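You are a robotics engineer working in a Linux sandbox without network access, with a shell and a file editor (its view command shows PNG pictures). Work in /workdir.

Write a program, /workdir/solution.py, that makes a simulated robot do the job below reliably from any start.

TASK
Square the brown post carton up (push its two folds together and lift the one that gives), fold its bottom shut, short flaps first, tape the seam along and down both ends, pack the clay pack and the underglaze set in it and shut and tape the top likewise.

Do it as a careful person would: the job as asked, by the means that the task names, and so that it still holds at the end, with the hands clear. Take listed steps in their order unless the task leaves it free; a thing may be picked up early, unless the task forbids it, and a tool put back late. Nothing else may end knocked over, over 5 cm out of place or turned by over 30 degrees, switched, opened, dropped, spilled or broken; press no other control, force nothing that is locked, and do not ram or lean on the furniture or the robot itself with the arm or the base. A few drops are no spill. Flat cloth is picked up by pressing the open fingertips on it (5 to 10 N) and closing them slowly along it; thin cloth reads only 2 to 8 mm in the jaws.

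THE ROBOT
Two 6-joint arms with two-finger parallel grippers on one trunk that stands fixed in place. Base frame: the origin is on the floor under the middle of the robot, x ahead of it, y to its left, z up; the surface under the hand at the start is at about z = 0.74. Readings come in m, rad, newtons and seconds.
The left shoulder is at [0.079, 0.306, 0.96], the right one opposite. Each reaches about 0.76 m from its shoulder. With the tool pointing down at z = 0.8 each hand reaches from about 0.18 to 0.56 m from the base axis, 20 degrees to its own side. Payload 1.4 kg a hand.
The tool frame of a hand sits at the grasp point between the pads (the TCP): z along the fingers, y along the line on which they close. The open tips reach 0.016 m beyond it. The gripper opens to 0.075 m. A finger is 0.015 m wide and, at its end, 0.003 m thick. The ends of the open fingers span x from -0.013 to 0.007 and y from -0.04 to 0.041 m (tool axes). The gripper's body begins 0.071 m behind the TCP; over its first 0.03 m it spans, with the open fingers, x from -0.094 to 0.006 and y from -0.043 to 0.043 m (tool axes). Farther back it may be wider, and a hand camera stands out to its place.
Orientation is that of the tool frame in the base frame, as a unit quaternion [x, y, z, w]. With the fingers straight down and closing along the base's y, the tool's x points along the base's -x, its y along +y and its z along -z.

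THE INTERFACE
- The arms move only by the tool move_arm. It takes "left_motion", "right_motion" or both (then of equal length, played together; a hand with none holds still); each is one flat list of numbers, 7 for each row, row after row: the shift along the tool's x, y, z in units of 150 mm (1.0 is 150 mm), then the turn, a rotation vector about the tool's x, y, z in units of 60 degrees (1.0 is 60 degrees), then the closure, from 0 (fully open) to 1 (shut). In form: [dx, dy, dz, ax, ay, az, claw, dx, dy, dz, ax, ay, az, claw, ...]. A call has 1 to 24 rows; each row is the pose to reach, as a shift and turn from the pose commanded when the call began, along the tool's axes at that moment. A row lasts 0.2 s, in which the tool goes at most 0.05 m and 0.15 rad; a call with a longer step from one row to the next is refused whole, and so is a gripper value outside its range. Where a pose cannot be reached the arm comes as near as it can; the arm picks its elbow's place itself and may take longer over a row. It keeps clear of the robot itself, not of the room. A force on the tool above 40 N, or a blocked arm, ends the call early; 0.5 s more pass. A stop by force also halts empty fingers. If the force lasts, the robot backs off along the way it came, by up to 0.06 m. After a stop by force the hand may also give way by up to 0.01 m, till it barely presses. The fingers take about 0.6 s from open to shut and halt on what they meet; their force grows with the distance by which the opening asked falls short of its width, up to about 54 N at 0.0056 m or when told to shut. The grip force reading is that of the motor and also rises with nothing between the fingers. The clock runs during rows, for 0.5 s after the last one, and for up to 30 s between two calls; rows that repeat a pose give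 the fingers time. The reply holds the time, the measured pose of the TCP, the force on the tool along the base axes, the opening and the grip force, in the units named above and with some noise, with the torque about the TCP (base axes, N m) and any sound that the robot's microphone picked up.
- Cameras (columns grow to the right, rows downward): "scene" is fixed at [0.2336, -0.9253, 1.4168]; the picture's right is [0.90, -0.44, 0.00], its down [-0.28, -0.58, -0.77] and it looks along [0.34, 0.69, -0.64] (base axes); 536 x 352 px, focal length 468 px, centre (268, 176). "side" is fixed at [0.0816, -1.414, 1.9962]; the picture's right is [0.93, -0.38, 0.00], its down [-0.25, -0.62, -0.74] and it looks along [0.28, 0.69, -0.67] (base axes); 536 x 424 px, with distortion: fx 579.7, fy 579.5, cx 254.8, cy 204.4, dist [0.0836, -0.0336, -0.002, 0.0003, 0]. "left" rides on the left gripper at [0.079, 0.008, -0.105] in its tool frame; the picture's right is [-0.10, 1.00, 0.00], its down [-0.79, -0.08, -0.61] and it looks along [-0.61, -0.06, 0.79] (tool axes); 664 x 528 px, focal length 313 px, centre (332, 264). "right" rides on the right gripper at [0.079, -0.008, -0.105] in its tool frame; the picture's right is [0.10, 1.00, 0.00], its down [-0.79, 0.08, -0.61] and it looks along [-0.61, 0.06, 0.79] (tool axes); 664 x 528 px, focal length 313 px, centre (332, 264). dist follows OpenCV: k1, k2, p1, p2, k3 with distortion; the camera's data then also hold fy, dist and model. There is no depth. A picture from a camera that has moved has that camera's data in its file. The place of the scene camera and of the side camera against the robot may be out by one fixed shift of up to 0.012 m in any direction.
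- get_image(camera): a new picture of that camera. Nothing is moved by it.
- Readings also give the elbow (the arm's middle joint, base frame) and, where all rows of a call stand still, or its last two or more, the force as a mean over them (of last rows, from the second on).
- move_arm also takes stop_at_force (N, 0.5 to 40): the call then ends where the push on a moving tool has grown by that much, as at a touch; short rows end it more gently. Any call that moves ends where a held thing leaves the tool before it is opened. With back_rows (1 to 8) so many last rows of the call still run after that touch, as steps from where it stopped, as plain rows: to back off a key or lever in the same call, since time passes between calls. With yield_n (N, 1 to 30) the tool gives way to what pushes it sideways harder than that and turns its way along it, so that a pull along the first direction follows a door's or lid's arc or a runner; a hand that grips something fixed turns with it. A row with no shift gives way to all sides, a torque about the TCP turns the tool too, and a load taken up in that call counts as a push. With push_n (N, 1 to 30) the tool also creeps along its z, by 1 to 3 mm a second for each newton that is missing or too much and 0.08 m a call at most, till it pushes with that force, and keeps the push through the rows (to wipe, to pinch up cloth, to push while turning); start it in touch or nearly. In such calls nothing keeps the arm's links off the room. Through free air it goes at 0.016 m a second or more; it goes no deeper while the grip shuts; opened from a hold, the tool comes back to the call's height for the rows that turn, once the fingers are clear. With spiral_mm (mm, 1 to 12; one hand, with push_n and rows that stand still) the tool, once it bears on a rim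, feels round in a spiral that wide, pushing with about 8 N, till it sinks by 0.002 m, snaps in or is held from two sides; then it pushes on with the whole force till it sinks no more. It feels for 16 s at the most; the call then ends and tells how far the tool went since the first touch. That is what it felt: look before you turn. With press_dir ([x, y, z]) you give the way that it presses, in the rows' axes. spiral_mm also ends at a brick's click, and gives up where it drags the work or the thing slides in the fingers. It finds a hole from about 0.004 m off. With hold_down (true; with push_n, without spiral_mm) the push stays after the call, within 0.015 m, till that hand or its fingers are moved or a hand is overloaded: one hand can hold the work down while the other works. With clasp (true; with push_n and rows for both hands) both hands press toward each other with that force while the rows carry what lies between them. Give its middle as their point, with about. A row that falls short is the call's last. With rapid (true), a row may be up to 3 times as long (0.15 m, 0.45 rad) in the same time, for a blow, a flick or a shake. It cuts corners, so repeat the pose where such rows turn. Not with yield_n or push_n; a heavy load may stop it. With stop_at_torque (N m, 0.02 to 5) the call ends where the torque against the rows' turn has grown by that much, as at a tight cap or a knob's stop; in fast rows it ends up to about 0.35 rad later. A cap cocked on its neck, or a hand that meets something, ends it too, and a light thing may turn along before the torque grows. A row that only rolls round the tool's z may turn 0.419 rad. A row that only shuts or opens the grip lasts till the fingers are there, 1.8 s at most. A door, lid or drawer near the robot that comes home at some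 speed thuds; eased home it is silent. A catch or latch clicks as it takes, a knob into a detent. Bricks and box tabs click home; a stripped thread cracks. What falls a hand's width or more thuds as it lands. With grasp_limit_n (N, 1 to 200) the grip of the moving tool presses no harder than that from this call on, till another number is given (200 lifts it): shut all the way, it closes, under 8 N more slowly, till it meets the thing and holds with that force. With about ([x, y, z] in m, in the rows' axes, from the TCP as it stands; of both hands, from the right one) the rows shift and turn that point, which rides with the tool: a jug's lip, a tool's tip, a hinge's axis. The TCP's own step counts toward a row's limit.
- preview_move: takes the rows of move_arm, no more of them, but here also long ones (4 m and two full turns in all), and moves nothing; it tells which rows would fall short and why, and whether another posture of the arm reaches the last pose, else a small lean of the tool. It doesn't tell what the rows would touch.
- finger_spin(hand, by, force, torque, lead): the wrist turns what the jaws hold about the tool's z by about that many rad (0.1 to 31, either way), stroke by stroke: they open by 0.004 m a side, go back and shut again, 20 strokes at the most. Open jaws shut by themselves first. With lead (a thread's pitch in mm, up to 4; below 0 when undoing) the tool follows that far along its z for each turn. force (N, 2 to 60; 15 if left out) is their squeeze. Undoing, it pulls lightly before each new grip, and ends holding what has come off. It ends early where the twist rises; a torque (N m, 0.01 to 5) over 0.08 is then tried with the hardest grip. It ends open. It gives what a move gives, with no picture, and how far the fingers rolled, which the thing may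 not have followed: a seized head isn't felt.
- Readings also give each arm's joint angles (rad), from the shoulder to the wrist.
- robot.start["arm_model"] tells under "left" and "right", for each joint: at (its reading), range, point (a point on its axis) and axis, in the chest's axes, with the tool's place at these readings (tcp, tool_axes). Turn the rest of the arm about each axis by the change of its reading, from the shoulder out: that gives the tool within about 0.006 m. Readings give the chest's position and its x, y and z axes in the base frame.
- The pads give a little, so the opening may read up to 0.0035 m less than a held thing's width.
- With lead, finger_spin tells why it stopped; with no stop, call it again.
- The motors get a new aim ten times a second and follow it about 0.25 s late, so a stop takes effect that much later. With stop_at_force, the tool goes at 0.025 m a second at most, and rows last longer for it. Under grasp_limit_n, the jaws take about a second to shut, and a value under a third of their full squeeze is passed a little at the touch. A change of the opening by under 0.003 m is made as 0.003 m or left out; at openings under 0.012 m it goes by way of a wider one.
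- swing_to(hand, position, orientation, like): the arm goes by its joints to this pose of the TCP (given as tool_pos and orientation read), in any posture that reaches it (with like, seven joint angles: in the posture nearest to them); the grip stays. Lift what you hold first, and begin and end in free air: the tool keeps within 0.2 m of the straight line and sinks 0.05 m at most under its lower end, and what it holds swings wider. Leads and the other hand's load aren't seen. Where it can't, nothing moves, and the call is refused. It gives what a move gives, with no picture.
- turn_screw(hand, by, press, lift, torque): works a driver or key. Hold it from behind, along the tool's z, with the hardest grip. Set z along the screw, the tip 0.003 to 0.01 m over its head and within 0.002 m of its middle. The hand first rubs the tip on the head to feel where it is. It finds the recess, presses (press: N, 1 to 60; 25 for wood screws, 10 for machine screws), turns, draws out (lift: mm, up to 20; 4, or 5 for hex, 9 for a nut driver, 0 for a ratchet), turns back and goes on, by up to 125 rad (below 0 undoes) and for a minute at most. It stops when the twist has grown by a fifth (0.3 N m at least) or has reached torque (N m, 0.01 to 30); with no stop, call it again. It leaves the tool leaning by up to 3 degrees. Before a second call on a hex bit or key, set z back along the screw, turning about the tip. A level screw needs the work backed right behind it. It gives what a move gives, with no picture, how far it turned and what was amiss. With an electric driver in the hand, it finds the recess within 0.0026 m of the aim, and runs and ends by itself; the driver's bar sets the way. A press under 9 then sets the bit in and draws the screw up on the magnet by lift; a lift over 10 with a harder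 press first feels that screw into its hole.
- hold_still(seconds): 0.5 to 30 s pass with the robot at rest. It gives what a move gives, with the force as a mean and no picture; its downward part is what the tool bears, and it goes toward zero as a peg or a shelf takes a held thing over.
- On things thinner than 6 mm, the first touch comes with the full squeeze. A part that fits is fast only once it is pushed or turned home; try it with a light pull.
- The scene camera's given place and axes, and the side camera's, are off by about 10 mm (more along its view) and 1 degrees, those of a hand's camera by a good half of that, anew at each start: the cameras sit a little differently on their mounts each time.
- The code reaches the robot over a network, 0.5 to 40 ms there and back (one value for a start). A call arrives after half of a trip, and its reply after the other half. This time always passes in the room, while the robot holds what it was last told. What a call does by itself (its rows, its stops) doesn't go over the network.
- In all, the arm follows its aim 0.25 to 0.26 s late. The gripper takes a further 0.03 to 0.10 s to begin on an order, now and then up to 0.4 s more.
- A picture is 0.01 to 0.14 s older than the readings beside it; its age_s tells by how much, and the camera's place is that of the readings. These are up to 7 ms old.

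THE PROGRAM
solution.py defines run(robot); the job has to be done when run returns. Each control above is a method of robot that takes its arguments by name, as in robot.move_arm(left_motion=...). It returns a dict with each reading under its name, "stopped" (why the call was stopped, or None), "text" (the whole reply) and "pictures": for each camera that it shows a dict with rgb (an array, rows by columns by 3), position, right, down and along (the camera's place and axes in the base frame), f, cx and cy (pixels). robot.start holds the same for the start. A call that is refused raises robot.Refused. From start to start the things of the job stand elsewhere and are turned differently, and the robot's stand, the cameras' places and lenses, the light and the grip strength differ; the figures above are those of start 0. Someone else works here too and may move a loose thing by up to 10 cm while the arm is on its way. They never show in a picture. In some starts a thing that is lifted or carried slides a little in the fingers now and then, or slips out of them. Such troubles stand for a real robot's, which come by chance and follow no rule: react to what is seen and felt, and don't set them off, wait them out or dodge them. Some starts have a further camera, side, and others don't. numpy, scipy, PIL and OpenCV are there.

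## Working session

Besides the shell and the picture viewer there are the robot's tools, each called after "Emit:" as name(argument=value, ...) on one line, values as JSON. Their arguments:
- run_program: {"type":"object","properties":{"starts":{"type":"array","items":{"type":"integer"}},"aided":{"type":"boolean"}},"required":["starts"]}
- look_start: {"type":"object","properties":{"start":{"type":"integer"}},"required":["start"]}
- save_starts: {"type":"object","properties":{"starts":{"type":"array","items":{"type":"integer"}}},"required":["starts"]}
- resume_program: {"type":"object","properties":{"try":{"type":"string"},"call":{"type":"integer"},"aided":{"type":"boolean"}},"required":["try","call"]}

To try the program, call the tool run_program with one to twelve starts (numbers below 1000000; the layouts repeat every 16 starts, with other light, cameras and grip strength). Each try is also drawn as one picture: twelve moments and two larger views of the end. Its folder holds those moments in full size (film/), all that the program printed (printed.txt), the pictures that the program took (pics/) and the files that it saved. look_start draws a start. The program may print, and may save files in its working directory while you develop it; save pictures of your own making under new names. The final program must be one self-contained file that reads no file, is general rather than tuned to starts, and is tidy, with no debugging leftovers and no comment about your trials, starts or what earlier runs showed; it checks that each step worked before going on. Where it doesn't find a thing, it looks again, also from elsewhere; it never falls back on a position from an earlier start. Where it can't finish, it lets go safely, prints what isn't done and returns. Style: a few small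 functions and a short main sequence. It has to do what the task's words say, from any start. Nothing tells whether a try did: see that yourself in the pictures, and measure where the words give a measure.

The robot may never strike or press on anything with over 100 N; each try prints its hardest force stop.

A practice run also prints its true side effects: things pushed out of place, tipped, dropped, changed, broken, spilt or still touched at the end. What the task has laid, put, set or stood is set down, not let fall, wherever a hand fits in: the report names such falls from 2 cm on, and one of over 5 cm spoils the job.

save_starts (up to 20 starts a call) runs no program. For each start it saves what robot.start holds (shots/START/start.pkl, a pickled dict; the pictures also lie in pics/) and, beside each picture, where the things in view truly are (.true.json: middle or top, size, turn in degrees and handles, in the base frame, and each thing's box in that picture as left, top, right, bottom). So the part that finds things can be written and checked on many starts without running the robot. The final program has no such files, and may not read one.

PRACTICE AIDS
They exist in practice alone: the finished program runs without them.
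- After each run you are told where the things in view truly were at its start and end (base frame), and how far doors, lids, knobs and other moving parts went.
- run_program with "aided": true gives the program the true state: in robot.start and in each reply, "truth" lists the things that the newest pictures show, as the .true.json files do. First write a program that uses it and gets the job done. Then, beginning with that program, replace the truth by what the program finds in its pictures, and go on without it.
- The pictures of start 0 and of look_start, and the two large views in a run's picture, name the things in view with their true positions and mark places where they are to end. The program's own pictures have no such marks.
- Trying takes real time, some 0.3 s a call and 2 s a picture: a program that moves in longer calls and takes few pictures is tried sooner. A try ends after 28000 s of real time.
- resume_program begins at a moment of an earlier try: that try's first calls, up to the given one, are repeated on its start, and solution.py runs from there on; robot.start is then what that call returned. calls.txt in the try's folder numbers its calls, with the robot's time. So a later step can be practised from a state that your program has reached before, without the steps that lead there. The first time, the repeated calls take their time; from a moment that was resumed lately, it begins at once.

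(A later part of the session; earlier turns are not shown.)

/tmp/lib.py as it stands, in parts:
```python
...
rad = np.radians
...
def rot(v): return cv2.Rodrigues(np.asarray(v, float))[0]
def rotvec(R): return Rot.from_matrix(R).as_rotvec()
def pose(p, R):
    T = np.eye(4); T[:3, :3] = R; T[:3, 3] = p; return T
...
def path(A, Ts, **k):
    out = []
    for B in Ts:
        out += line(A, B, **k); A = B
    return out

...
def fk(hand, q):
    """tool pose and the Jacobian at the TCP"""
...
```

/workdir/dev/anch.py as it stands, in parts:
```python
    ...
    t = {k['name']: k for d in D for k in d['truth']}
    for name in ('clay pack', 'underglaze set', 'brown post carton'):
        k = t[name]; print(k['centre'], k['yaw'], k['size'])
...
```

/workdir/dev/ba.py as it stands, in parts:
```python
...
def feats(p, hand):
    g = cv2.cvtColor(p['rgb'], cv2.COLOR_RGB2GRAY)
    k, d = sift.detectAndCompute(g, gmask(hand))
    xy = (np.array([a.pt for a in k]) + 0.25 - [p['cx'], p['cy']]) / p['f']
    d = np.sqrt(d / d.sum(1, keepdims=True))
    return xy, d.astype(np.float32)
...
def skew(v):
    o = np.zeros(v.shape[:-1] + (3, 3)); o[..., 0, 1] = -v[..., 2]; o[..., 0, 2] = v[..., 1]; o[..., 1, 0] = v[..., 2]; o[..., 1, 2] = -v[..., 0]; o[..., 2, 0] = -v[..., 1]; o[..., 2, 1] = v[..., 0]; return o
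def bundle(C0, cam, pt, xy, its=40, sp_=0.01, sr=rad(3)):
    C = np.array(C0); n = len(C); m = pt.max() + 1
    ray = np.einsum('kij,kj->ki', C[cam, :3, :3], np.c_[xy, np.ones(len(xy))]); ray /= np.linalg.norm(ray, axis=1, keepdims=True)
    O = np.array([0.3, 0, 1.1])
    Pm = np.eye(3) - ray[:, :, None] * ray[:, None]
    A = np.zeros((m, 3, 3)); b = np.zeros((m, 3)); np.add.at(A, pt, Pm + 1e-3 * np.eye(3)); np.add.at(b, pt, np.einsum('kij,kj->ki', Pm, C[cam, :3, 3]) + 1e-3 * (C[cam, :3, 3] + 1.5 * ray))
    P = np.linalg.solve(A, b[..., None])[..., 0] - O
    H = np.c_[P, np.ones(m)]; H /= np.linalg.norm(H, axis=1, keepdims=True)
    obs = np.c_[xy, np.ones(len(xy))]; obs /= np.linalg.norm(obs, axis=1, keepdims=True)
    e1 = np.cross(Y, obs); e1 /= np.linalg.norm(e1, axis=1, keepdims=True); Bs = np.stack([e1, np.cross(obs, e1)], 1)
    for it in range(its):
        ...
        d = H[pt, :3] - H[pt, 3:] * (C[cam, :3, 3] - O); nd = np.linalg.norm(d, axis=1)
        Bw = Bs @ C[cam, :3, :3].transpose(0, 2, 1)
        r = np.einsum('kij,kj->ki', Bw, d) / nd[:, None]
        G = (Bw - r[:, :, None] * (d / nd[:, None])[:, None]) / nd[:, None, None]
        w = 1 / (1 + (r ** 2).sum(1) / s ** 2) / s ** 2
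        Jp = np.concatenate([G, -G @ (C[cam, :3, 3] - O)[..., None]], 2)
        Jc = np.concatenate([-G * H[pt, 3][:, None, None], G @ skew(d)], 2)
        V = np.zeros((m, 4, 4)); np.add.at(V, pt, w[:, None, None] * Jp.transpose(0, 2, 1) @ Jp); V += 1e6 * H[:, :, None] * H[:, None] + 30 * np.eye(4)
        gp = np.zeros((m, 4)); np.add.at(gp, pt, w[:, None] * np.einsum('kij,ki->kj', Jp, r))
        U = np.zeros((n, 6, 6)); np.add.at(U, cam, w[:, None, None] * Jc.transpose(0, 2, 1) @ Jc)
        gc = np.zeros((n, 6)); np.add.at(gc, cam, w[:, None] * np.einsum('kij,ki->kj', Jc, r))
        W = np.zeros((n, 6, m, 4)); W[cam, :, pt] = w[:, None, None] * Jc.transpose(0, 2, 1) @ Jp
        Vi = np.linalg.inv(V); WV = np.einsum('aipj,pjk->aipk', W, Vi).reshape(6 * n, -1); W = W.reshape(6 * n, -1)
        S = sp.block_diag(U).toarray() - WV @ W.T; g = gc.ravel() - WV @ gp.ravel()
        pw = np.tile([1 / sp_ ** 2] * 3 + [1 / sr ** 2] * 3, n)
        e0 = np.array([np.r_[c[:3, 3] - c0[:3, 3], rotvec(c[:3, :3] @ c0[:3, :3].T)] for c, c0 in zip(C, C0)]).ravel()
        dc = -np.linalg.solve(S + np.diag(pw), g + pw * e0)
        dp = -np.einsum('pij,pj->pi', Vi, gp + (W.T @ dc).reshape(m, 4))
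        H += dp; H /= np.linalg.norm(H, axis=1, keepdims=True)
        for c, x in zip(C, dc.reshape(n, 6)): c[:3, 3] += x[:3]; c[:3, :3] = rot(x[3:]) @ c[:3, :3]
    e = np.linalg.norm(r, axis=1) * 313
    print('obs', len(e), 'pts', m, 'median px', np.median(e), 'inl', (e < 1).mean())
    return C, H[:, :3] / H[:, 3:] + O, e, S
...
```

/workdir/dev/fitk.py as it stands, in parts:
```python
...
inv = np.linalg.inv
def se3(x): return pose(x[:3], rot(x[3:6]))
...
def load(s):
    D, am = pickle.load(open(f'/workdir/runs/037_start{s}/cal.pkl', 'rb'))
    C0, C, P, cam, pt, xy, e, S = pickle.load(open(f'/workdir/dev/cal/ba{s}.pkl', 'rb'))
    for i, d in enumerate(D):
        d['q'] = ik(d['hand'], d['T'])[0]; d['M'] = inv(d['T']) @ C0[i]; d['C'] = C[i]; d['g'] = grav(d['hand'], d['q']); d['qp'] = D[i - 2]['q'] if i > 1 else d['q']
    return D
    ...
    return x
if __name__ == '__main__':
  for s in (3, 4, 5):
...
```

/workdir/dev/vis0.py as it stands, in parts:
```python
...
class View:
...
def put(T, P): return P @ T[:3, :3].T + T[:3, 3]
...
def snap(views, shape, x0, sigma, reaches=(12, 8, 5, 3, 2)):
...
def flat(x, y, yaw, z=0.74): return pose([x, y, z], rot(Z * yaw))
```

```bash
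cd /workdir/dev; cat > ba2.py <<'E'
from fitk import *
from ba import skew
def diff(A, B): return np.r_[A[:3, 3] - B[:3, 3], rotvec(A[:3, :3] @ B[:3, :3].T)]
def bundle(model, sig, cam, pt, xy, its=40, slack=(0.0004, rad(0.08)), x=None):
    x = np.zeros(len(sig)) if x is None else x.copy(); C = model(x); n = len(C); m = pt.max() + 1; O = np.array([0.3, 0, 1.1])
    obs = np.c_[xy, np.ones(len(xy))]; obs /= np.linalg.norm(obs, axis=1, keepdims=True)
    ray = np.einsum('kij,kj->ki', C[cam, :3, :3], obs)
    H = np.zeros((m, 4)); np.add.at(H, pt, np.c_[C[cam, :3, 3] - O + 0.6 * ray, np.ones(len(pt))]); H /= np.linalg.norm(H, axis=1, keepdims=True)
    e1 = np.cross(Y, obs); e1 /= np.linalg.norm(e1, axis=1, keepdims=True); Bs = np.stack([e1, np.cross(obs, e1)], 1)
    pw = np.tile(np.repeat(slack, 3) ** -2.0, n)
    for it in range(its):
        s = max(0.6, 60 * 0.8 ** it) / 313
        d = H[pt, :3] - H[pt, 3:] * (C[cam, :3, 3] - O); nd = np.linalg.norm(d, axis=1)
        Bw = Bs @ C[cam, :3, :3].transpose(0, 2, 1)
        r = np.einsum('kij,kj->ki', Bw, d) / nd[:, None]
        G = (Bw - r[:, :, None] * (d / nd[:, None])[:, None]) / nd[:, None, None]
        w = 1 / (1 + (r ** 2).sum(1) / s ** 2) / s ** 2
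        Jp = np.concatenate([G, -G @ (C[cam, :3, 3] - O)[..., None]], 2)
        Jc = np.concatenate([-G * H[pt, 3][:, None, None], G @ skew(d)], 2)
        V = np.zeros((m, 4, 4)); np.add.at(V, pt, w[:, None, None] * Jp.transpose(0, 2, 1) @ Jp); V += 1e6 * H[:, :, None] * H[:, None] + 30 * np.eye(4)
        gp = np.zeros((m, 4)); np.add.at(gp, pt, w[:, None] * np.einsum('kij,ki->kj', Jp, r))
        U = np.zeros((n, 6, n, 6)); np.add.at(U, (cam, slice(None), cam), w[:, None, None] * Jc.transpose(0, 2, 1) @ Jc)
        gc = np.zeros((n, 6)); np.add.at(gc, cam, w[:, None] * np.einsum('kij,ki->kj', Jc, r))
        W = np.zeros((n, 6, m, 4)); W[cam, :, pt] = w[:, None, None] * Jc.transpose(0, 2, 1) @ Jp
        Vi = np.linalg.inv(V); WV = np.einsum('aipj,pjk->aipk', W, Vi).reshape(6 * n, -1); W = W.reshape(6 * n, -1)
        S = U.reshape(6 * n, -1) - WV @ W.T; g = gc.ravel() - WV @ gp.ravel()
        M = model(x); e = np.concatenate([diff(a, b) for a, b in zip(C, M)])
        if it % 10 == 0: A = np.array([np.concatenate([diff(a, b) for a, b in zip(model(x + 1e-5 * k), M)]) / 1e-5 for k in np.eye(len(x))]).T
        B = np.c_[np.eye(6 * n), -A]; N = B.T @ (pw[:, None] * B); N[:6 * n, :6 * n] += S; N[6 * n:, 6 * n:] += np.diag(sig ** -2.0)
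        step = -np.linalg.solve(N, B.T @ (pw * e) + np.r_[g, x / sig ** 2]); dc = step[:6 * n]; x += step[6 * n:]
        H -= np.einsum('pij,pj->pi', Vi, gp + (W.T @ dc).reshape(m, 4)); H /= np.linalg.norm(H, axis=1, keepdims=True)
        for c, y in zip(C, dc.reshape(n, 6)): c[:3, 3] += y[:3]; c[:3, :3] = rot(y[3:]) @ c[:3, :3]
    px = np.linalg.norm(r, axis=1) * 313
    print('px cost %.1f' % np.log1p((px / 0.6) ** 2).sum(), 'slack %.1f' % (pw * e * e).sum(), 'prior %.1f' % ((x / sig) ** 2).sum(), 'med', np.median(px).round(3), np.sqrt((e.reshape(n, 6) ** 2).mean(0)) * np.repeat([1000, 57.3], 3))
    return x, C, H[:, :3] / H[:, 3:] + O, px, e.reshape(n, 6), np.sqrt(np.diag(inv(N)))[6 * n:]
def kin(D, terms):
    n = 12 + 6 * len(terms); T = [[t(d) for t in terms] for d in D]
    def model(x):
        out = []
        for d, t in zip(D, T):
            y = x[n * (d['hand'] == 'right'):][:n]
            out.append(fk(d['hand'], d['q'] + y[:6] + sum(y[12 + 6 * k:18 + 6 * k] * v for k, v in enumerate(t)))[0] @ d['M'] @ se3(y[6:12]))
        return np.array(out)
    return model, np.tile([0.05] * 6 + [0.006] * 3 + [0.012] * 3 + [0.02] * (n - 12), 2)
def pr(x):
    for y in x.reshape(2, -1): print('  dq', np.degrees(y[:6]).round(2), 'mount', (y[6:9] * 1000).round(1), np.degrees(y[9:12]).round(2), *np.degrees(y[12:]).reshape(-1, 6).round(2))
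if __name__ == '__main__':
    for s in (3, 4):
        D = load(s); C0, C, P, cam, pt, xy, e, S = pickle.load(open(f'cal/ba{s}.pkl', 'rb'))
        model, sig = kin(D, [lambda d: d['g'], lambda d: np.sign(d['qc'] - d['q'])])
        for f, k1 in ((1, 0), (1.005, 0), (0.995, 0), (1, 0.005), (1, -0.005)):
            print(s, f, k1, end=' '); x = bundle(model, sig, cam, pt, xy * f * (1 + k1 * (xy ** 2).sum(1, keepdims=True)))[0]
            if f == 1 and k1 == 0: pr(x)
E
time python3 ba2.py
```

```text
3 1 0 px cost 3099.3 slack 157.7 prior 22.6 med 0.233 [0.2496 0.2627 0.164  0.1034 0.0714 0.0971]
  dq [ 3.39  0.05 -0.99  2.25  0.37 -2.9 ] mount [ 1.9 -2.3 -1.3] [ 0.19 -0.11  0.07] [ 0.    0.02  0.1   0.15 -0.12 -0.04] [-0.12 -0.   -0.01 -0.    0.01 -0.04]
  dq [-3.41 -1.29  1.75  8.94 -2.39 -1.48] mount [-2.7  4.1  3.9] [ 0.3  -0.09 -0.2 ] [ 0.    0.07  0.03  0.68  2.35 -0.59] [-0.07 -0.05  0.02 -0.05  0.01 -0.08]
3 1.005 0 px cost 3127.5 slack 163.5 prior 22.5 med 0.237 [0.2511 0.2492 0.1678 0.1092 0.071  0.098 ]
3 0.995 0 px cost 3127.3 slack 168.7 prior 23.0 med 0.24 [0.2564 0.2928 0.1873 0.0994 0.074  0.1044]
3 1 0.005 px cost 3169.1 slack 165.8 prior 22.5 med 0.245 [0.266  0.3005 0.1668 0.1075 0.0719 0.0943]
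3 1 -0.005 px cost 3166.0 slack 161.7 prior 23.2 med 0.244 [0.2537 0.2647 0.1867 0.0978 0.0727 0.1036]
4 1 0 px cost 4028.0 slack 119.0 prior 6.5 med 0.238 [0.1668 0.1964 0.1276 0.0468 0.0476 0.1267]
  dq [ 1.27  0.09 -0.85 -1.31  0.87  0.33] mount [3.  2.2 1.7] [-0.02 -0.05 -0.17] [-0.    0.04  0.14  0.08  0.6   1.79] [-0.14 -0.02 -0.01 -0.01 -0.08 -0.08]
  dq [-1.63 -0.26  0.63  0.43 -1.8  -1.67] mount [1.  0.3 0.4] [-0.14 -0.22 -0.29] [-0.    0.07 -0.01  0.53  0.73  0.81] [-0.11 -0.05  0.    0.04  0.   -0.05]
4 1.005 0 px cost 4063.1 slack 106.6 prior 5.4 med 0.243 [0.1802 0.1987 0.1336 0.047  0.0445 0.1164]
4 0.995 0 px cost 4065.5 slack 156.8 prior 8.1 med 0.244 [0.1623 0.215  0.1532 0.0549 0.057  0.1458]
4 1 0.005 px cost 4135.3 slack 105.6 prior 5.5 med 0.25 [0.1414 0.2052 0.1532 0.0447 0.044  0.1173]
4 1 -0.005 px cost 4116.1 slack 149.4 prior 8.0 med 0.249 [0.2098 0.2152 0.1418 0.0517 0.054  0.141 ]
real	0m42.256s
user	1m6.143s
sys	0m0.455s
```

```bash
cd /workdir/dev; cat > ba3.py <<'E'
from ba2 import *
from vis0 import View, snap, put, flat, block
def anchors(D, C):
    V = [View(d['pic'], c, d['hand']) for d, c in zip(D, C)]
    t = {k['name']: k for d in D for k in d['truth']}
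    k = t['brown post carton']
    def shape(p):
        sh = np.array([[-0.113, 0, 0.005], [0.04, 0, 0.011], [0.263, 0, 0.011]]); Q = []
        for a, b, l in ((sh[0] + [0.003, 0, 0], sh[1] - [0.003, 0, 0], 0.124), (sh[1] + [0.002, 0, 0], sh[2] - [0.002, 0, 0], 0.127)): Q.append([a - l * Y, b - l * Y, b + l * Y, a + l * Y])
        return put(flat(*p[:4]) @ pose([0, 0, 0], rot([p[4], p[5], 0])), np.array(Q) * [p[6], p[7], 1])
    p0 = np.array([*k['centre'][:2], rad(k['yaw']), 0.74, 0, 0, 1, 1])
    p, q = snap(V, shape, p0, np.array([.01, .01, .05, .01, .03, .03, .03, .03]), (20, 12, 8, 5, 3, 2)); p -= p0
    print('    carton', (p[[0, 1, 3]] * 1000).round(1), 'yaw,tilts', np.degrees(p[[2, 4, 5]]).round(2), p[6:], round(q, 2))
if __name__ == '__main__':
  for s in sys.argv[1:]:
    D = load(s); C0, C, P, cam, pt, xy, e, S = pickle.load(open(f'cal/ba{s}.pkl', 'rb'))
    qm = np.mean([d['q'] for d in D], 0)
    g, sg, lin, sq = lambda d: d['g'], lambda d: np.sign(d['qc'] - d['q']), lambda d: np.sin(d['q'] - qm), lambda d: 1 - np.cos(d['q'] - qm)
    for terms in ([], [g, sg], [sg, lin], [g, sg, lin], [g, sg, lin, sq]):
        model, sig = kin(D, terms); print(s, end=' ')
        x, C, P, px, e, sd = bundle(model, sig, cam, pt, xy, 30); pr(x); anchors(D, C)
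E
export OMP_NUM_THREADS=1; (python3 ba3.py 3 > o3 & python3 ba3.py 4 5 > o4; wait); cat o3 o4
```

```text
3 px cost 3186.5 slack 308.1 prior 16.9 med 0.24 [0.395  0.3962 0.2653 0.1253 0.1121 0.1343]
  dq [ 2.43 -0.08 -0.82  2.82  0.28 -2.88] mount [ 2.2 -1.8 -1.7] [ 0.22 -0.08  0.08]
  dq [-2.18 -1.12  1.94  9.01 -2.24 -1.41] mount [-2.4  6.3  1.3] [ 0.28 -0.15 -0.32]
    carton [-33.1 -10.2  10.9] yaw,tilts [-1.92 -0.08  0.17] [ 0.0005 -0.0195] 0.7
3 px cost 3105.8 slack 157.3 prior 22.6 med 0.234 [0.2489 0.2621 0.1631 0.1033 0.0713 0.097 ]
  dq [ 3.36  0.05 -0.98  2.25  0.37 -2.9 ] mount [ 1.9 -2.4 -1.3] [ 0.19 -0.11  0.07] [ 0.    0.02  0.1   0.15 -0.12 -0.03] [-0.12 -0.   -0.01 -0.    0.01 -0.04]
  dq [-3.37 -1.29  1.73  8.94 -2.39 -1.48] mount [-2.7  4.1  3.9] [ 0.31 -0.09 -0.2 ] [ 0.    0.07  0.03  0.68  2.35 -0.61] [-0.07 -0.05  0.02 -0.05  0.01 -0.08]
    carton [-22.2 -20.1   5.5] yaw,tilts [-3.2  -0.52 -0.03] [-0.0031 -0.1242] 0.65
3 px cost 3104.4 slack 146.5 prior 20.9 med 0.237 [0.2878 0.245  0.1996 0.1035 0.0722 0.0779]
  dq [ 3.5  -0.25 -0.34  2.51  0.32 -2.86] mount [ 1.9 -1.6 -1. ] [ 0.23 -0.1   0.08] [-0.14 -0.   -0.02  0.    0.02 -0.05] [ 0.13 -0.17 -0.5  -0.69  0.12 -0.03]
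  dq [-3.31 -1.    2.25  9.14 -2.12 -1.55] mount [-2.5  6.1  3.3] [ 0.06 -0.13 -0.24] [-0.05 -0.08 -0.   -0.08  0.04 -0.01] [-0.6  -0.21 -0.78 -0.58 -1.08 -0.04]
    carton [-24.7 -19.3   9.2] yaw,tilts [-3.15 -0.37  0.01] [-0.0064 -0.1326] 0.63
3 px cost 3086.5 slack 103.3 prior 20.9 med 0.233 [0.1998 0.2423 0.1523 0.0895 0.0523 0.0711]
  dq [ 3.47 -0.   -0.38  2.3   0.46 -2.91] mount [ 1.9 -2.4 -0.7] [ 0.22 -0.1   0.08] [ 0.    0.    0.02  0.08 -0.45 -0.22] [-0.12 -0.01 -0.01 -0.    0.01 -0.03] [ 0.07 -0.01 -0.25 -0.44 -0.2  -0.05]
  dq [-3.43 -0.67  0.43  7.37 -1.98 -1.55] mount [-2.7  4.4  2.3] [ 0.09 -0.2  -0.24] [ 0.    0.04  0.43  1.27 -0.17 -1.38] [-0.06 -0.18 -0.03 -0.04  0.02 -0.04] [-0.53  1.02  0.28  1.57 -1.15  0.  ]
    carton [ 21.1 -24.6   2.4] yaw,tilts [-3.56 -0.86 -0.3 ] [-0.0141  0.1614] 0.43
3 px cost 3072.5 slack 86.5 prior 25.7 med 0.23 [0.1693 0.2212 0.1416 0.0846 0.0474 0.0633]
  dq [ 3.46 -0.09 -0.46  2.24  0.34 -2.87] mount [ 1.9 -2.4 -0.8] [ 0.28 -0.11  0.07] [ 0.   -0.01  0.04  0.01 -0.29 -0.24] [-0.15  0.   -0.01 -0.01  0.04 -0.06] [ 0.24  0.04 -0.21 -0.46 -0.15 -0.04] [ 0.23  0.   -0.01 -0.19  1.17 -0.15]
  dq [-3.59 -0.73  0.57  7.82 -2.06 -1.69] mount [-2.7  4.6  2.6] [ 0.1  -0.23 -0.27] [ 0.    0.06  0.34  1.13 -0.2  -1.15] [-0.06 -0.16 -0.02 -0.03  0.03 -0.06] [-0.36  0.78  0.37  1.32 -1.17 -0.01] [ 1.58 -1.31  0.59 -0.76  0.5   0.29]
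    carton [-20.6 -22.3   4.1] yaw,tilts [-3.71 -0.77 -0.3 ] [-0.0119 -0.1309] 0.62
4 px cost 4068.5 slack 267.2 prior 2.7 med 0.243 [0.2561 0.3875 0.2315 0.0775 0.0959 0.1657]
  dq [ 1.39  0.07 -0.2  -1.17  1.02  0.4 ] mount [3.3 2.7 1.7] [ 0.06 -0.05 -0.17]
  dq [-1.7   0.04  0.33  0.83 -1.69 -1.72] mount [ 1.3  1.1 -0.3] [-0.15 -0.19 -0.26]
    carton [-1.5 -8.2  0.6] yaw,tilts [-1.33 -0.49  0.07] [0.0007 0.0017] 0.78
4 px cost 4029.1 slack 118.9 prior 6.5 med 0.239 [0.1666 0.1963 0.1275 0.0467 0.0477 0.1266]
  dq [ 1.27  0.09 -0.85 -1.31  0.87  0.33] mount [3.  2.2 1.7] [-0.02 -0.05 -0.17] [-0.    0.04  0.14  0.09  0.6   1.79] [-0.14 -0.02 -0.01 -0.01 -0.08 -0.08]
  dq [-1.63 -0.26  0.63  0.43 -1.8  -1.67] mount [1.  0.3 0.4] [-0.14 -0.22 -0.29] [-0.    0.07 -0.01  0.53  0.73  0.81] [-0.11 -0.05  0.    0.04  0.   -0.05]
    carton [-2.  -7.7 -2.5] yaw,tilts [-1.53 -0.51 -0.03] [ 0.0006 -0.0024] 0.81
4 px cost 4033.3 slack 98.8 prior 3.6 med 0.242 [0.1791 0.215  0.156  0.0512 0.0412 0.1065]
  dq [ 1.35  0.3  -0.37 -0.96  1.    0.31] mount [2.9 2.6 1.9] [-0.05 -0.02 -0.16] [-0.12 -0.05 -0.03 -0.01 -0.07 -0.05] [-0.26  0.15 -0.07 -0.27 -0.34 -0.15]
  dq [-1.62  0.19  0.19  1.   -1.73 -1.71] mount [1.  0.7 0.5] [-0.19 -0.22 -0.29] [-0.08 -0.04  0.02  0.01  0.01 -0.03] [-0.39  0.01 -0.46 -0.61 -0.42 -0.15]
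    carton [-2.6 -7.6  0.2] yaw,tilts [-1.36 -0.64  0.07] [-0.0013 -0.0029] 0.79
4 px cost 4026.0 slack 89.2 prior 4.3 med 0.24 [0.1285 0.2066 0.1322 0.049  0.0365 0.105 ]
  dq [ 1.31  0.33 -1.26 -1.24  1.05  0.3 ] mount [3.  2.1 2.1] [-0.07 -0.05 -0.17] [-0.    0.02  0.19  0.07 -0.09  0.42] [-0.11 -0.03 -0.01 -0.01 -0.08 -0.05] [-0.28  0.12 -0.01  0.02 -0.4  -0.15]
  dq [-1.6   0.49 -0.59  0.43 -1.78 -1.69] mount [0.9 0.3 0.5] [-0.17 -0.22 -0.27] [-0.   -0.05  0.19  0.38  0.41 -0.43] [-0.08 -0.06  0.01  0.01  0.01 -0.05] [-0.38  0.77 -0.24 -0.04 -0.24 -0.13]
    carton [-1.9 -7.5 -2.2] yaw,tilts [-1.41 -0.61  0.06] [-0.001  -0.0027] 0.8
4 px cost 4023.7 slack 82.7 prior 4.3 med 0.241 [0.1078 0.2058 0.1274 0.0463 0.0344 0.1021]
  dq [ 1.29  0.28 -1.2  -1.28  1.07  0.31] mount [3.  2.1 2.1] [-0.08 -0.05 -0.17] [-0.    0.02  0.18  0.1  -0.11  0.46] [-0.11 -0.03 -0.01 -0.02 -0.08 -0.05] [-0.31  0.06 -0.02  0.03 -0.36 -0.14] [ 0.12 -0.04  0.05 -0.1  -0.26  0.01]
  dq [-1.55  0.38 -0.53  0.4  -1.67 -1.62] mount [0.9 0.3 0.9] [-0.19 -0.23 -0.29] [-0.   -0.03  0.19  0.4   0.13 -0.07] [-0.08 -0.04  0.01  0.02  0.   -0.05] [-0.32  0.58 -0.26 -0.06 -0.24 -0.05] [ 0.38 -0.22 -0.08  0.16 -0.6  -0.15]
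    carton [-1.8 -7.3 -2.1] yaw,tilts [-1.38 -0.59  0.04] [-0.0016 -0.0031] 0.8
5 px cost 3021.3 slack 153.2 prior 9.3 med 0.239 [0.1743 0.2337 0.1843 0.0668 0.0898 0.1156]
  dq [ 0.6   0.42  0.35 -3.7  -1.53  2.18] mount [-3.8  3.4  1.5] [-0.24 -0.15 -0.1 ]
  dq [-0.93  0.8   0.33 -1.89  0.43 -3.86] mount [5.  5.9 5.3] [-0.22 -0.11 -0.56]
    carton [ 3.5 -9.6 -5.1] yaw,tilts [-0.96 -1.12 -0.27] [0.0037 0.0034] 0.78
5 px cost 2991.2 slack 70.4 prior 14.2 med 0.229 [0.1265 0.2007 0.1227 0.0456 0.0413 0.0863]
  dq [ 0.49  0.2  -0.88 -3.53 -1.67  2.09] mount [-4.1  2.4  2.9] [-0.32 -0.16 -0.1 ] [-0.    0.05  0.21  0.12  1.14  0.97] [-0.08  0.01 -0.01 -0.03  0.02 -0.01]
  dq [-0.93  0.48  0.57 -2.24  0.41 -3.76] mount [4.9 5.1 6.2] [-0.21 -0.11 -0.58] [-0.    0.05  0.01  0.34  0.24  1.94] [-0.05 -0.03 -0.    0.    0.01 -0.01]
    carton [ 3.2 -9.6 -7.2] yaw,tilts [-1.03 -1.15 -0.3 ] [0.0023 0.0022] 0.79
5 px cost 2991.9 slack 55.3 prior 10.3 med 0.232 [0.1175 0.1813 0.1084 0.0412 0.0449 0.0708]
  dq [ 0.5   0.33  0.17 -3.16 -1.5   2.07] mount [-4.2  3.   3.2] [-0.39 -0.12 -0.07] [-0.07 -0.01 -0.02 -0.02  0.02 -0.  ] [-0.19  0.11 -0.25 -0.5  -0.57 -0.04]
  dq [-0.78  0.86  0.26 -1.82  0.38 -3.78] mount [4.9 5.5 6. ] [-0.24 -0.14 -0.58] [-0.02 -0.03 -0.01 -0.    0.02  0.01] [-0.42 -0.06 -0.41 -0.58 -0.23 -0.16]
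    carton [ 2.6 -8.5 -4.5] yaw,tilts [-0.86 -1.19 -0.24] [0.0014 0.0005] 0.79
5 px cost 2987.3 slack 51.1 prior 11.2 med 0.23 [0.1029 0.1764 0.1003 0.0428 0.038  0.0698]
  dq [ 0.52  0.41 -1.24 -3.28 -1.44  2.07] mount [-4.2  2.5  3.3] [-0.42 -0.14 -0.08] [-0.    0.01  0.25 -0.01 -0.08  0.7 ] [-0.06  0.   -0.02 -0.03  0.02 -0.  ] [-0.21  0.1  -0.17 -0.23 -0.63 -0.03]
  dq [-0.82  1.24 -0.21 -2.1   0.37 -3.78] mount [4.9 5.1 6.2] [-0.23 -0.13 -0.57] [-0.   -0.07  0.12  0.17  0.19  0.33] [-0.03 -0.04 -0.01 -0.    0.02  0.01] [-0.39  0.7  -0.29 -0.29 -0.16 -0.14]
    carton [ 2.9 -8.8 -6. ] yaw,tilts [-0.9  -1.19 -0.25] [0.0011 0.0007] 0.79
5 px cost 2983.0 slack 40.8 prior 13.7 med 0.23 [0.0994 0.1555 0.0856 0.0361 0.0345 0.0634]
  dq [ 0.51  0.38 -1.39 -3.25 -1.4   2.09] mount [-4.2  2.4  3.4] [-0.43 -0.13 -0.08] [-0.    0.04  0.26  0.01 -0.08  0.79] [-0.05  0.01 -0.03 -0.02  0.01  0.  ] [-0.32 -0.08 -0.11 -0.17 -0.58 -0.01] [ 0.16 -0.59  0.23 -0.18 -0.6  -0.12]
  dq [-0.91  1.11  0.07 -2.02  0.38 -3.81] mount [4.9 5.1 6.9] [-0.23 -0.13 -0.59] [-0.   -0.05  0.06  0.17  0.18  0.84] [-0.05 -0.04 -0.01 -0.01  0.01 -0.  ] [-0.24  0.59 -0.22 -0.31 -0.12 -0.1 ] [ 1.08 -0.23  0.25 -0.57 -0.12  0.08]
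    carton [ 3.2 -8.8 -6.2] yaw,tilts [-0.92 -1.2  -0.26] [0.0008 0.0004] 0.79
```

```bash
cd /workdir/dev; cat > ba4.py <<'E'
from ba3 import *
def kin2(D, terms, mode):
    n = 18 + 6 * len(terms); T = [[t(d) for t in terms] for d in D]
    def model(x):
        out = []
        for d, t in zip(D, T):
            y = x[n * (d['hand'] == 'right'):][:n]; ex = sum(y[18 + 6 * k:24 + 6 * k] * v for k, v in enumerate(t))
            P = fk(d['hand'], d['q'] + y[:6] + ex)[0]
            if mode == 'split': P[:3, 3] = fk(d['hand'], d['q'] + y[12:18] + ex)[0][:3, 3]
            elif mode == 'tool': P = P @ pose(y[12:15], rot(y[15:18]))
            elif mode == 'shift': P[:3, 3] += y[12:15]
            elif mode == 'base':
                sh = np.array([0.06, 0.3 if d['hand'] == 'left' else -0.3, 0.96]); P[:3, 3] -= sh; P = se3(y[12:18]) @ P; P[:3, 3] += sh
            elif mode == 'world':
                P[:3, 3] += y[12:15]; P[:3, :3] = rot(y[15:18]) @ P[:3, :3]
            out.append(P @ d['M'] @ se3(y[6:12]))
        return np.array(out)
    return model, np.tile([0.05] * 6 + [0.006] * 3 + [0.012] * 3 + [0.03] * 6 + [0.02] * (n - 18), 2)
if __name__ == '__main__':
  for s in sys.argv[1:]:
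    D = load(s); C0, C, P, cam, pt, xy, e, S = pickle.load(open(f'cal/ba{s}.pkl', 'rb'))
    g, sg = lambda d: d['g'], lambda d: np.sign(d['qc'] - d['q'])
    for mode in ('split', 'tool', 'shift', 'base', 'world'):
        model, sig = kin2(D, [g, sg], mode); print(s, mode, end=' ')
        x, C, P, px, e, sd = bundle(model, sig, cam, pt, xy, 30); pr(x); anchors(D, C)
E
export OMP_NUM_THREADS=1; (python3 ba4.py 3 > o3 & python3 ba4.py 5 > o4; wait); cat o3 o4 | cut -c1-200
```

```text
3 split px cost 3108.5 slack 147.6 prior 54.3 med 0.235 [0.2279 0.2527 0.1438 0.1022 0.0713 0.0924]
  dq [ 3.09  0.44  0.44  0.44  0.38 -2.9 ] mount [ 3.9 -2.7 -1.3] [ 0.2  -0.09  0.07] [ 3.   -0.03 -0.77  2.09  0.45 -0.28] [ 0.    0.02  0.09  0.18 -0.08 -0.02] [-0.12 -0.   -0.01 -0.01  0.01 -0.04]
  dq [-2.65  3.01  3.01  3.01 -2.44 -1.33] mount [-4.2  3.9  4.3] [ 0.32 -0.11 -0.2 ] [-3.09 -1.23  1.38  9.11 -2.34 -0.22] [ 0.    0.08  0.07  0.76  2.36 -0.8 ] [-0.05 -0.04  0.03 -0.03  0.01 -0.07]
    carton [-23.  -16.8   4.8] yaw,tilts [-2.66 -0.43  0.05] [-0.0019 -0.1135] 0.65
3 tool px cost 3108.5 slack 157.1 prior 20.6 med 0.233 [0.2472 0.2614 0.1612 0.1032 0.0716 0.0972]
  dq [ 3.37  0.05 -0.98  2.24  0.37 -2.13] mount [-0.   0.1  0. ] [ 0.04 -0.09  0.11] [0.16 0.16 0.04 0.02 0.16 0.76] [ 0.    0.02  0.1   0.15 -0.12 -0.02] [-0.12 -0.   -0.01 -0.    0.01 -0.04]
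  dq [-3.37 -1.31  1.73  8.94 -2.39 -1.06] mount [-0.4  0.3  0.1] [ 0.05  0.08 -0.11] [-0.3  -0.14  0.06  0.22  0.24 -0.38] [ 0.    0.08  0.04  0.68  2.35 -0.64] [-0.07 -0.05  0.02 -0.05  0.01 -0.08]
    carton [-22.2 -20.1   5.5] yaw,tilts [-3.2  -0.52 -0.03] [-0.0031 -0.1251] 0.65
3 shift px cost 3074.3 slack 87.3 prior 19.6 med 0.23 [0.1312 0.2505 0.1469 0.0574 0.0564 0.0832]
  dq [ 0.6   0.22  0.25  1.54  0.39 -2.98] mount [ 1.9 -3.8 -0.1] [ 0.23 -0.11  0.08] [-0.86  0.53  0.9   0.    0.    0.  ] [0.   0.03 0.02 0.34 0.69 0.41] [-0.1  -0.01 -0.01 -0.01  0.   -0.01]
  dq [ 0.18 -2.13  0.97  9.81 -2.26 -1.53] mount [-2.6  6.2  0.8] [ 0.19 -0.16 -0.21] [ 0.95 -0.1  -0.94  0.    0.    0.  ] [0.   0.09 0.05 0.4  0.86 0.51] [-0.09 -0.08 -0.   -0.05 -0.01 -0.06]
    carton [-30.3   3.2   5.1] yaw,tilts [-0.19 -0.56 -0.57] [-0.0042  0.0087] 0.68
3 base px cost 3058.9 slack 87.6 prior 19.8 med 0.231 [0.1298 0.2544 0.1515 0.0582 0.0559 0.0826]
  dq [ 0.5   0.23  0.37  1.5   0.39 -2.98] mount [ 1.9 -3.9 -0. ] [ 0.23 -0.11  0.08] [-0.88  0.53  0.23 -0.18 -1.1  -0.18] [0.   0.03 0.01 0.34 0.72 0.42] [-0.1  -0.01 -0.01 -0.01  0.   -0.01]
  dq [ 0.07 -2.17  0.67  9.9  -2.25 -1.51] mount [-2.8  6.2  0.5] [ 0.18 -0.16 -0.21] [ 0.97 -0.05 -0.25  0.08  0.74  0.03] [0.   0.09 0.08 0.36 0.72 0.57] [-0.09 -0.08 -0.   -0.05 -0.01 -0.05]
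    carton [-27.8   6.    7. ] yaw,tilts [-0.27  0.22  0.02] [0.0065 0.0027] 0.8
3 world px cost 3067.6 slack 81.8 prior 17.8 med 0.231 [0.1474 0.2215 0.149  0.056  0.0522 0.0824]
  dq [ 0.51  0.11  0.06  2.03  0.36 -2.95] mount [ 2.  -3.4 -0.2] [ 0.24 -0.1   0.07] [-0.89  0.53  0.35 -0.01 -0.53 -0.01] [0.   0.02 0.   0.26 0.62 0.29] [-0.1  -0.01 -0.01 -0.01 -0.   -0.01]
  dq [ 0.13 -2.06  0.24  9.29 -2.13 -1.54] mount [-2.5  5.4  1.3] [ 0.17 -0.2  -0.26] [ 0.97 -0.08 -0.4   0.38  0.91  0.19] [ 0.    0.13  0.23  0.5   0.79 -0.11] [-0.08 -0.06  0.02 -0.01 -0.01 -0.05]
    carton [-29.2   6.4   3.8] yaw,tilts [ 0.17 -0.4   0.24] [0.0046 0.0065] 0.81
5 split px cost 2987.9 slack 64.2 prior 20.8 med 0.23 [0.1127 0.1928 0.1036 0.0422 0.0401 0.0838]
  dq [ 0.46 -1.43 -1.43 -1.43 -1.7   2.08] mount [-5.5  2.5  2.9] [-0.32 -0.14 -0.11] [ 0.54  0.11 -0.9  -3.62 -1.55  0.37] [-0.    0.05  0.22  0.12  1.14  1.  ] [-0.08  0.01 -0.01 -0.03  0.02 -0.01]
  dq [-0.82 -0.38 -0.38 -0.38  0.44 -3.82] mount [2.  4.6 6.1] [-0.23 -0.2  -0.48] [-1.18  0.35  0.71 -2.37  0.03  0.14] [-0.    0.05  0.    0.34  0.23  1.99] [-0.06 -0.04  0.    0.01  0.   -0.01]
    carton [ 3.5 -9.7 -6.8] yaw,tilts [-0.96 -1.19 -0.28] [0.0035 0.0033] 0.79
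5 tool px cost 2991.1 slack 70.5 prior 9.7 med 0.229 [0.1267 0.2008 0.1222 0.0456 0.0412 0.0864]
  dq [ 0.49  0.2  -0.88 -3.52 -1.67  1.49] mount [-0.2  0.1  0.2] [-0.04  0.02 -0.06] [-0.21 -0.29  0.02  0.18 -0.27 -0.52] [-0.    0.05  0.21  0.12  1.15  0.97] [-0.08  0.01 -0.01 -0.03  0.02 -0.01]
  dq [-0.93  0.48  0.59 -2.24  0.41 -2.89] mount [0.4 0.3 0.3] [-0.03  0.1  -0.18] [-0.42  0.24  0.09  0.39 -0.23 -1.05] [-0.    0.05  0.01  0.34  0.24  1.94] [-0.05 -0.03 -0.    0.    0.01 -0.01]
    carton [ 3.2 -9.6 -7.1] yaw,tilts [-1.02 -1.15 -0.29] [0.0022 0.0022] 0.79
5 shift px cost 2991.7 slack 70.0 prior 14.0 med 0.23 [0.1283 0.1994 0.1245 0.0456 0.0403 0.0862]
  dq [-0.33  0.22 -1.06 -3.43 -1.68  2.1 ] mount [-4.1  2.5  2.8] [-0.32 -0.15 -0.09] [-0.43  0.18 -0.1   0.    0.    0.  ] [0.   0.04 0.22 0.09 1.12 0.94] [-0.08  0.01 -0.01 -0.03  0.02 -0.01]
  dq [-0.08  0.51  0.54 -2.27  0.41 -3.75] mount [4.9 5.  6.3] [-0.21 -0.11 -0.58] [ 0.06  0.15 -0.04  0.    0.    0.  ] [0.   0.05 0.02 0.34 0.25 1.9 ] [-0.05 -0.03 -0.    0.    0.01 -0.01]
    carton [ 1.6 -2.4 -7.3] yaw,tilts [-0.13 -1.23 -0.13] [-0.0082  0.0012] 0.78
5 base px cost 2982.6 slack 62.6 prior 13.6 med 0.229 [0.1202 0.1947 0.0946 0.0349 0.0335 0.0879]
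  dq [-0.35  0.1  -1.16 -3.38 -1.73  2.16] mount [-4.   2.7  2.3] [-0.36 -0.15 -0.09] [-0.5   0.21 -0.1   0.28  0.29  0.12] [0.   0.04 0.22 0.07 0.81 0.88] [-0.08  0.   -0.01 -0.02  0.04 -0.02]
  dq [ 0.05  0.61  0.52 -2.38  0.31 -3.7 ] mount [4.8 4.7 6.9] [-0.16 -0.09 -0.56] [ 0.1   0.15 -0.11  0.01 -0.3   0.02] [0.   0.05 0.05 0.36 0.65 1.77] [-0.06 -0.02  0.01  0.01 -0.   -0.01]
    carton [ 1.6 -0.9 -8.5] yaw,tilts [-0.   -1.24 -0.07] [-0.01    0.0003] 0.78
5 world px cost 2984.2 slack 58.4 prior 13.8 med 0.23 [0.1155 0.1929 0.0953 0.0314 0.0331 0.0849]
  dq [-0.53  0.23 -0.63 -4.08 -1.72  2.16] mount [-4.2  2.   2.5] [-0.36 -0.15 -0.08] [-0.48  0.18 -0.02  0.24  0.6  -0.04] [0.   0.06 0.21 0.22 0.88 0.86] [-0.08  0.01 -0.01 -0.03  0.04 -0.02]
  dq [-0.1   0.6   0.27 -2.34  0.34 -3.66] mount [4.8 4.6 6.9] [-0.17 -0.13 -0.57] [ 0.12  0.15 -0.04  0.05  0.07  0.25] [0.   0.06 0.08 0.38 0.58 1.65] [-0.05 -0.02  0.    0.   -0.01 -0.01]
    carton [ 1.1 -1.6 -9.2] yaw,tilts [ 0.   -1.59 -0.15] [-0.0074  0.0015] 0.78
```

```bash
cd /workdir/dev; cat > ba5.py <<'E'
from ba4 import *
from ba import feats
import time, os
def lever(hand, q):
    T, J = fk(hand, q); return J.T @ np.r_[-Z, np.cross(T[:3, :3] @ [-0.032, 0, -0.096], -Z)]
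def pairs(D):
    F = [feats(d['pic'], d['hand']) for d in D]; out = []
    for a in range(len(F)):
        for b in range(a):
            S = F[a][1] @ F[b][1].T; j = S.argmax(1); i = np.arange(len(j)); best = S[i, j]; S[i, j] = 0
            i = i[1 - best < 0.6 * (1 - S.max(1))]; j = j[i]
            if len(i) < 15: continue
            E, inl = cv2.findEssentialMat(F[a][0][i], F[b][0][j], np.eye(3), cv2.USAC_MAGSAC, 0.999, 0.003)
            if E is None or inl.sum() < 15: continue
            k = np.flatnonzero(inl); k = k[np.linspace(0, len(k) - 1, min(len(k), 40)).astype(int)]
            out.append(np.c_[np.tile([a, b], (len(k), 1)), F[a][0][i[k]], np.ones(len(k)), F[b][0][j[k]], np.ones(len(k))])
    return np.vstack(out)
def epi(model, sig, M, n, slack=(0.0004, rad(0.08))):
    a, b = M[:, :2].T.astype(int); ra, rb = M[:, 2:5], M[:, 5:]; ra = ra / np.linalg.norm(ra, axis=1, keepdims=True); rb = rb / np.linalg.norm(rb, axis=1, keepdims=True)
    sg = np.r_[sig, np.tile(np.repeat(slack, 3), n)]; cache = {}
    def cams(x):
        x = x * sg; k = x[:len(sig)].tobytes()
        if k not in cache: cache[k] = model(x[:len(sig)])
        C = cache[k].copy(); d = x[len(sig):].reshape(n, 6); C[:, :3, 3] += d[:, :3]; C[:, :3, :3] = Rot.from_rotvec(d[:, 3:]).as_matrix() @ C[:, :3, :3]; return C
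    def raw(x):
        C = cams(x); t = C[a, :3, 3] - C[b, :3, 3]; p = np.einsum('kij,kj->ki', C[a, :3, :3], ra); q = np.einsum('kij,kj->ki', C[b, :3, :3], rb)
        tp, tq = np.cross(t, p), np.cross(t, q)
        return (tp * q).sum(1) / np.sqrt((tp ** 2 + tq ** 2).sum(1)) * 313
    x = np.zeros(len(sg))
    for it in range(25):
        s = max(0.5, 30 * 0.7 ** it); r = raw(x)
        if it % 3 == 0: J = np.array([(raw(x + 1e-4 * e) - r) / 1e-4 for e in np.eye(len(x))]).T
        w = 0.5 / (s * s + r * r)
        x -= np.linalg.solve(J.T @ (w[:, None] * J) + np.eye(len(x)), J.T @ (w * r) + x)
    r = raw(x); print('epi med', np.median(abs(r)).round(3), 'inl', (abs(r) < 1).mean().round(2), 'slack', (x[len(sig):] ** 2).sum().round(1), len(r))
    return (x * sg)[:len(sig)], cams(x)
if __name__ == '__main__':
  for s in sys.argv[1:]:
    D = load(s); t = time.time()
    if not os.path.exists(f'cal/m{s}.npy'): np.save(f'cal/m{s}.npy', pairs(D)); print('pairs', time.time() - t)
    M = np.load(f'cal/m{s}.npy'); t = time.time()
    model, sig = kin2(D, [lambda d: lever(d['hand'], d['q']), lambda d: np.sign(d['qc'] - d['q'])], 'base')
    sig = sig.reshape(2, -1); sig[:, 18:24] = 0.15; sig[:, 15:18] = 0.01; sig = sig.ravel()
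    x, C = epi(model, sig, M, len(D)); pr(x); print(time.time() - t); anchors(D, C)
E
export OMP_NUM_THREADS=1; (python3 ba5.py 3 > o3 & python3 ba5.py 4 5 > o4; wait); cat o3 o4 | cut -c1-220
```

```text
pairs 20.01636004447937
epi med 0.17 inl 0.95 slack 73.1 6526
  dq [ 0.74  0.06  0.83  1.34  0.39 -2.96] mount [ 2.  -3.7 -0. ] [ 0.26 -0.1   0.08] [-0.93 -0.04  0.48  0.1  -0.74 -0.03] [ 0.    1.12 -0.88  4.13  4.81  1.46] [-0.1  -0.01 -0.01 -0.01  0.01 -0.01]
  dq [-0.8  -2.22  1.14  9.89 -2.24 -1.57] mount [-3.   6.2  0.4] [ 0.16 -0.14 -0.19] [ 0.93  0.04 -0.48 -0.13  0.74 -0.03] [ 0.    2.48 -0.33  3.15  5.24  1.45] [-0.1  -0.07  0.01 -0.05 -0.   -0.06]
8.528324365615845
    carton [-28.9  -2.6   5.4] yaw,tilts [-0.92 -0.21 -0.08] [-0.0065 -0.0004] 0.78
pairs 23.37980818748474
epi med 0.156 inl 0.95 slack 99.4 8573
  dq [ 0.14 -0.27  0.26 -1.61  0.87  0.37] mount [3.2 2.4 1.3] [-0.02 -0.03 -0.17] [-0.35 -0.01  0.06  0.1   0.15 -0.01] [ 0.    1.29 -0.08  1.84  2.   13.17] [-0.12 -0.03 -0.03 -0.   -0.07 -0.08]
  dq [-0.44 -0.47  0.93  0.5  -1.86 -1.55] mount [1.2 0.5 0.1] [-0.11 -0.21 -0.3 ] [ 0.35  0.01 -0.06 -0.11 -0.15 -0.02] [ 0.    2.18 -1.39  5.18  5.03  3.06] [-0.11 -0.04  0.    0.03 -0.01 -0.05]
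8.688398361206055
    carton [-1.1  0.9 -2. ] yaw,tilts [-0.28 -0.59 -0.01] [-0.0024 -0.0008] 0.79
pairs 11.788483381271362
epi med 0.172 inl 0.9 slack 58.8 6066
  dq [ 0.04 -0.06 -0.24 -3.53 -1.72  2.23] mount [-4.2  3.2  2.3] [-0.33 -0.1  -0.07] [-0.15  0.05 -0.07  0.17  0.22 -0.  ] [0.   1.37 1.45 1.31 4.86 5.23] [-0.08  0.01 -0.01 -0.02  0.04 -0.02]
  dq [-0.21  0.64  0.33 -2.28  0.33 -3.65] mount [4.7 4.4 6.9] [-0.17 -0.09 -0.54] [ 0.15 -0.05  0.07 -0.16 -0.22 -0.01] [ 0.    1.47  1.02  2.24  3.88 10.88] [-0.05 -0.01  0.01  0.01 -0.01 -0.01]
6.460858106613159
    carton [ 4.5 -6.  -7.6] yaw,tilts [-0.36 -1.25 -0.3 ] [0.0019 0.004 ] 0.79
```

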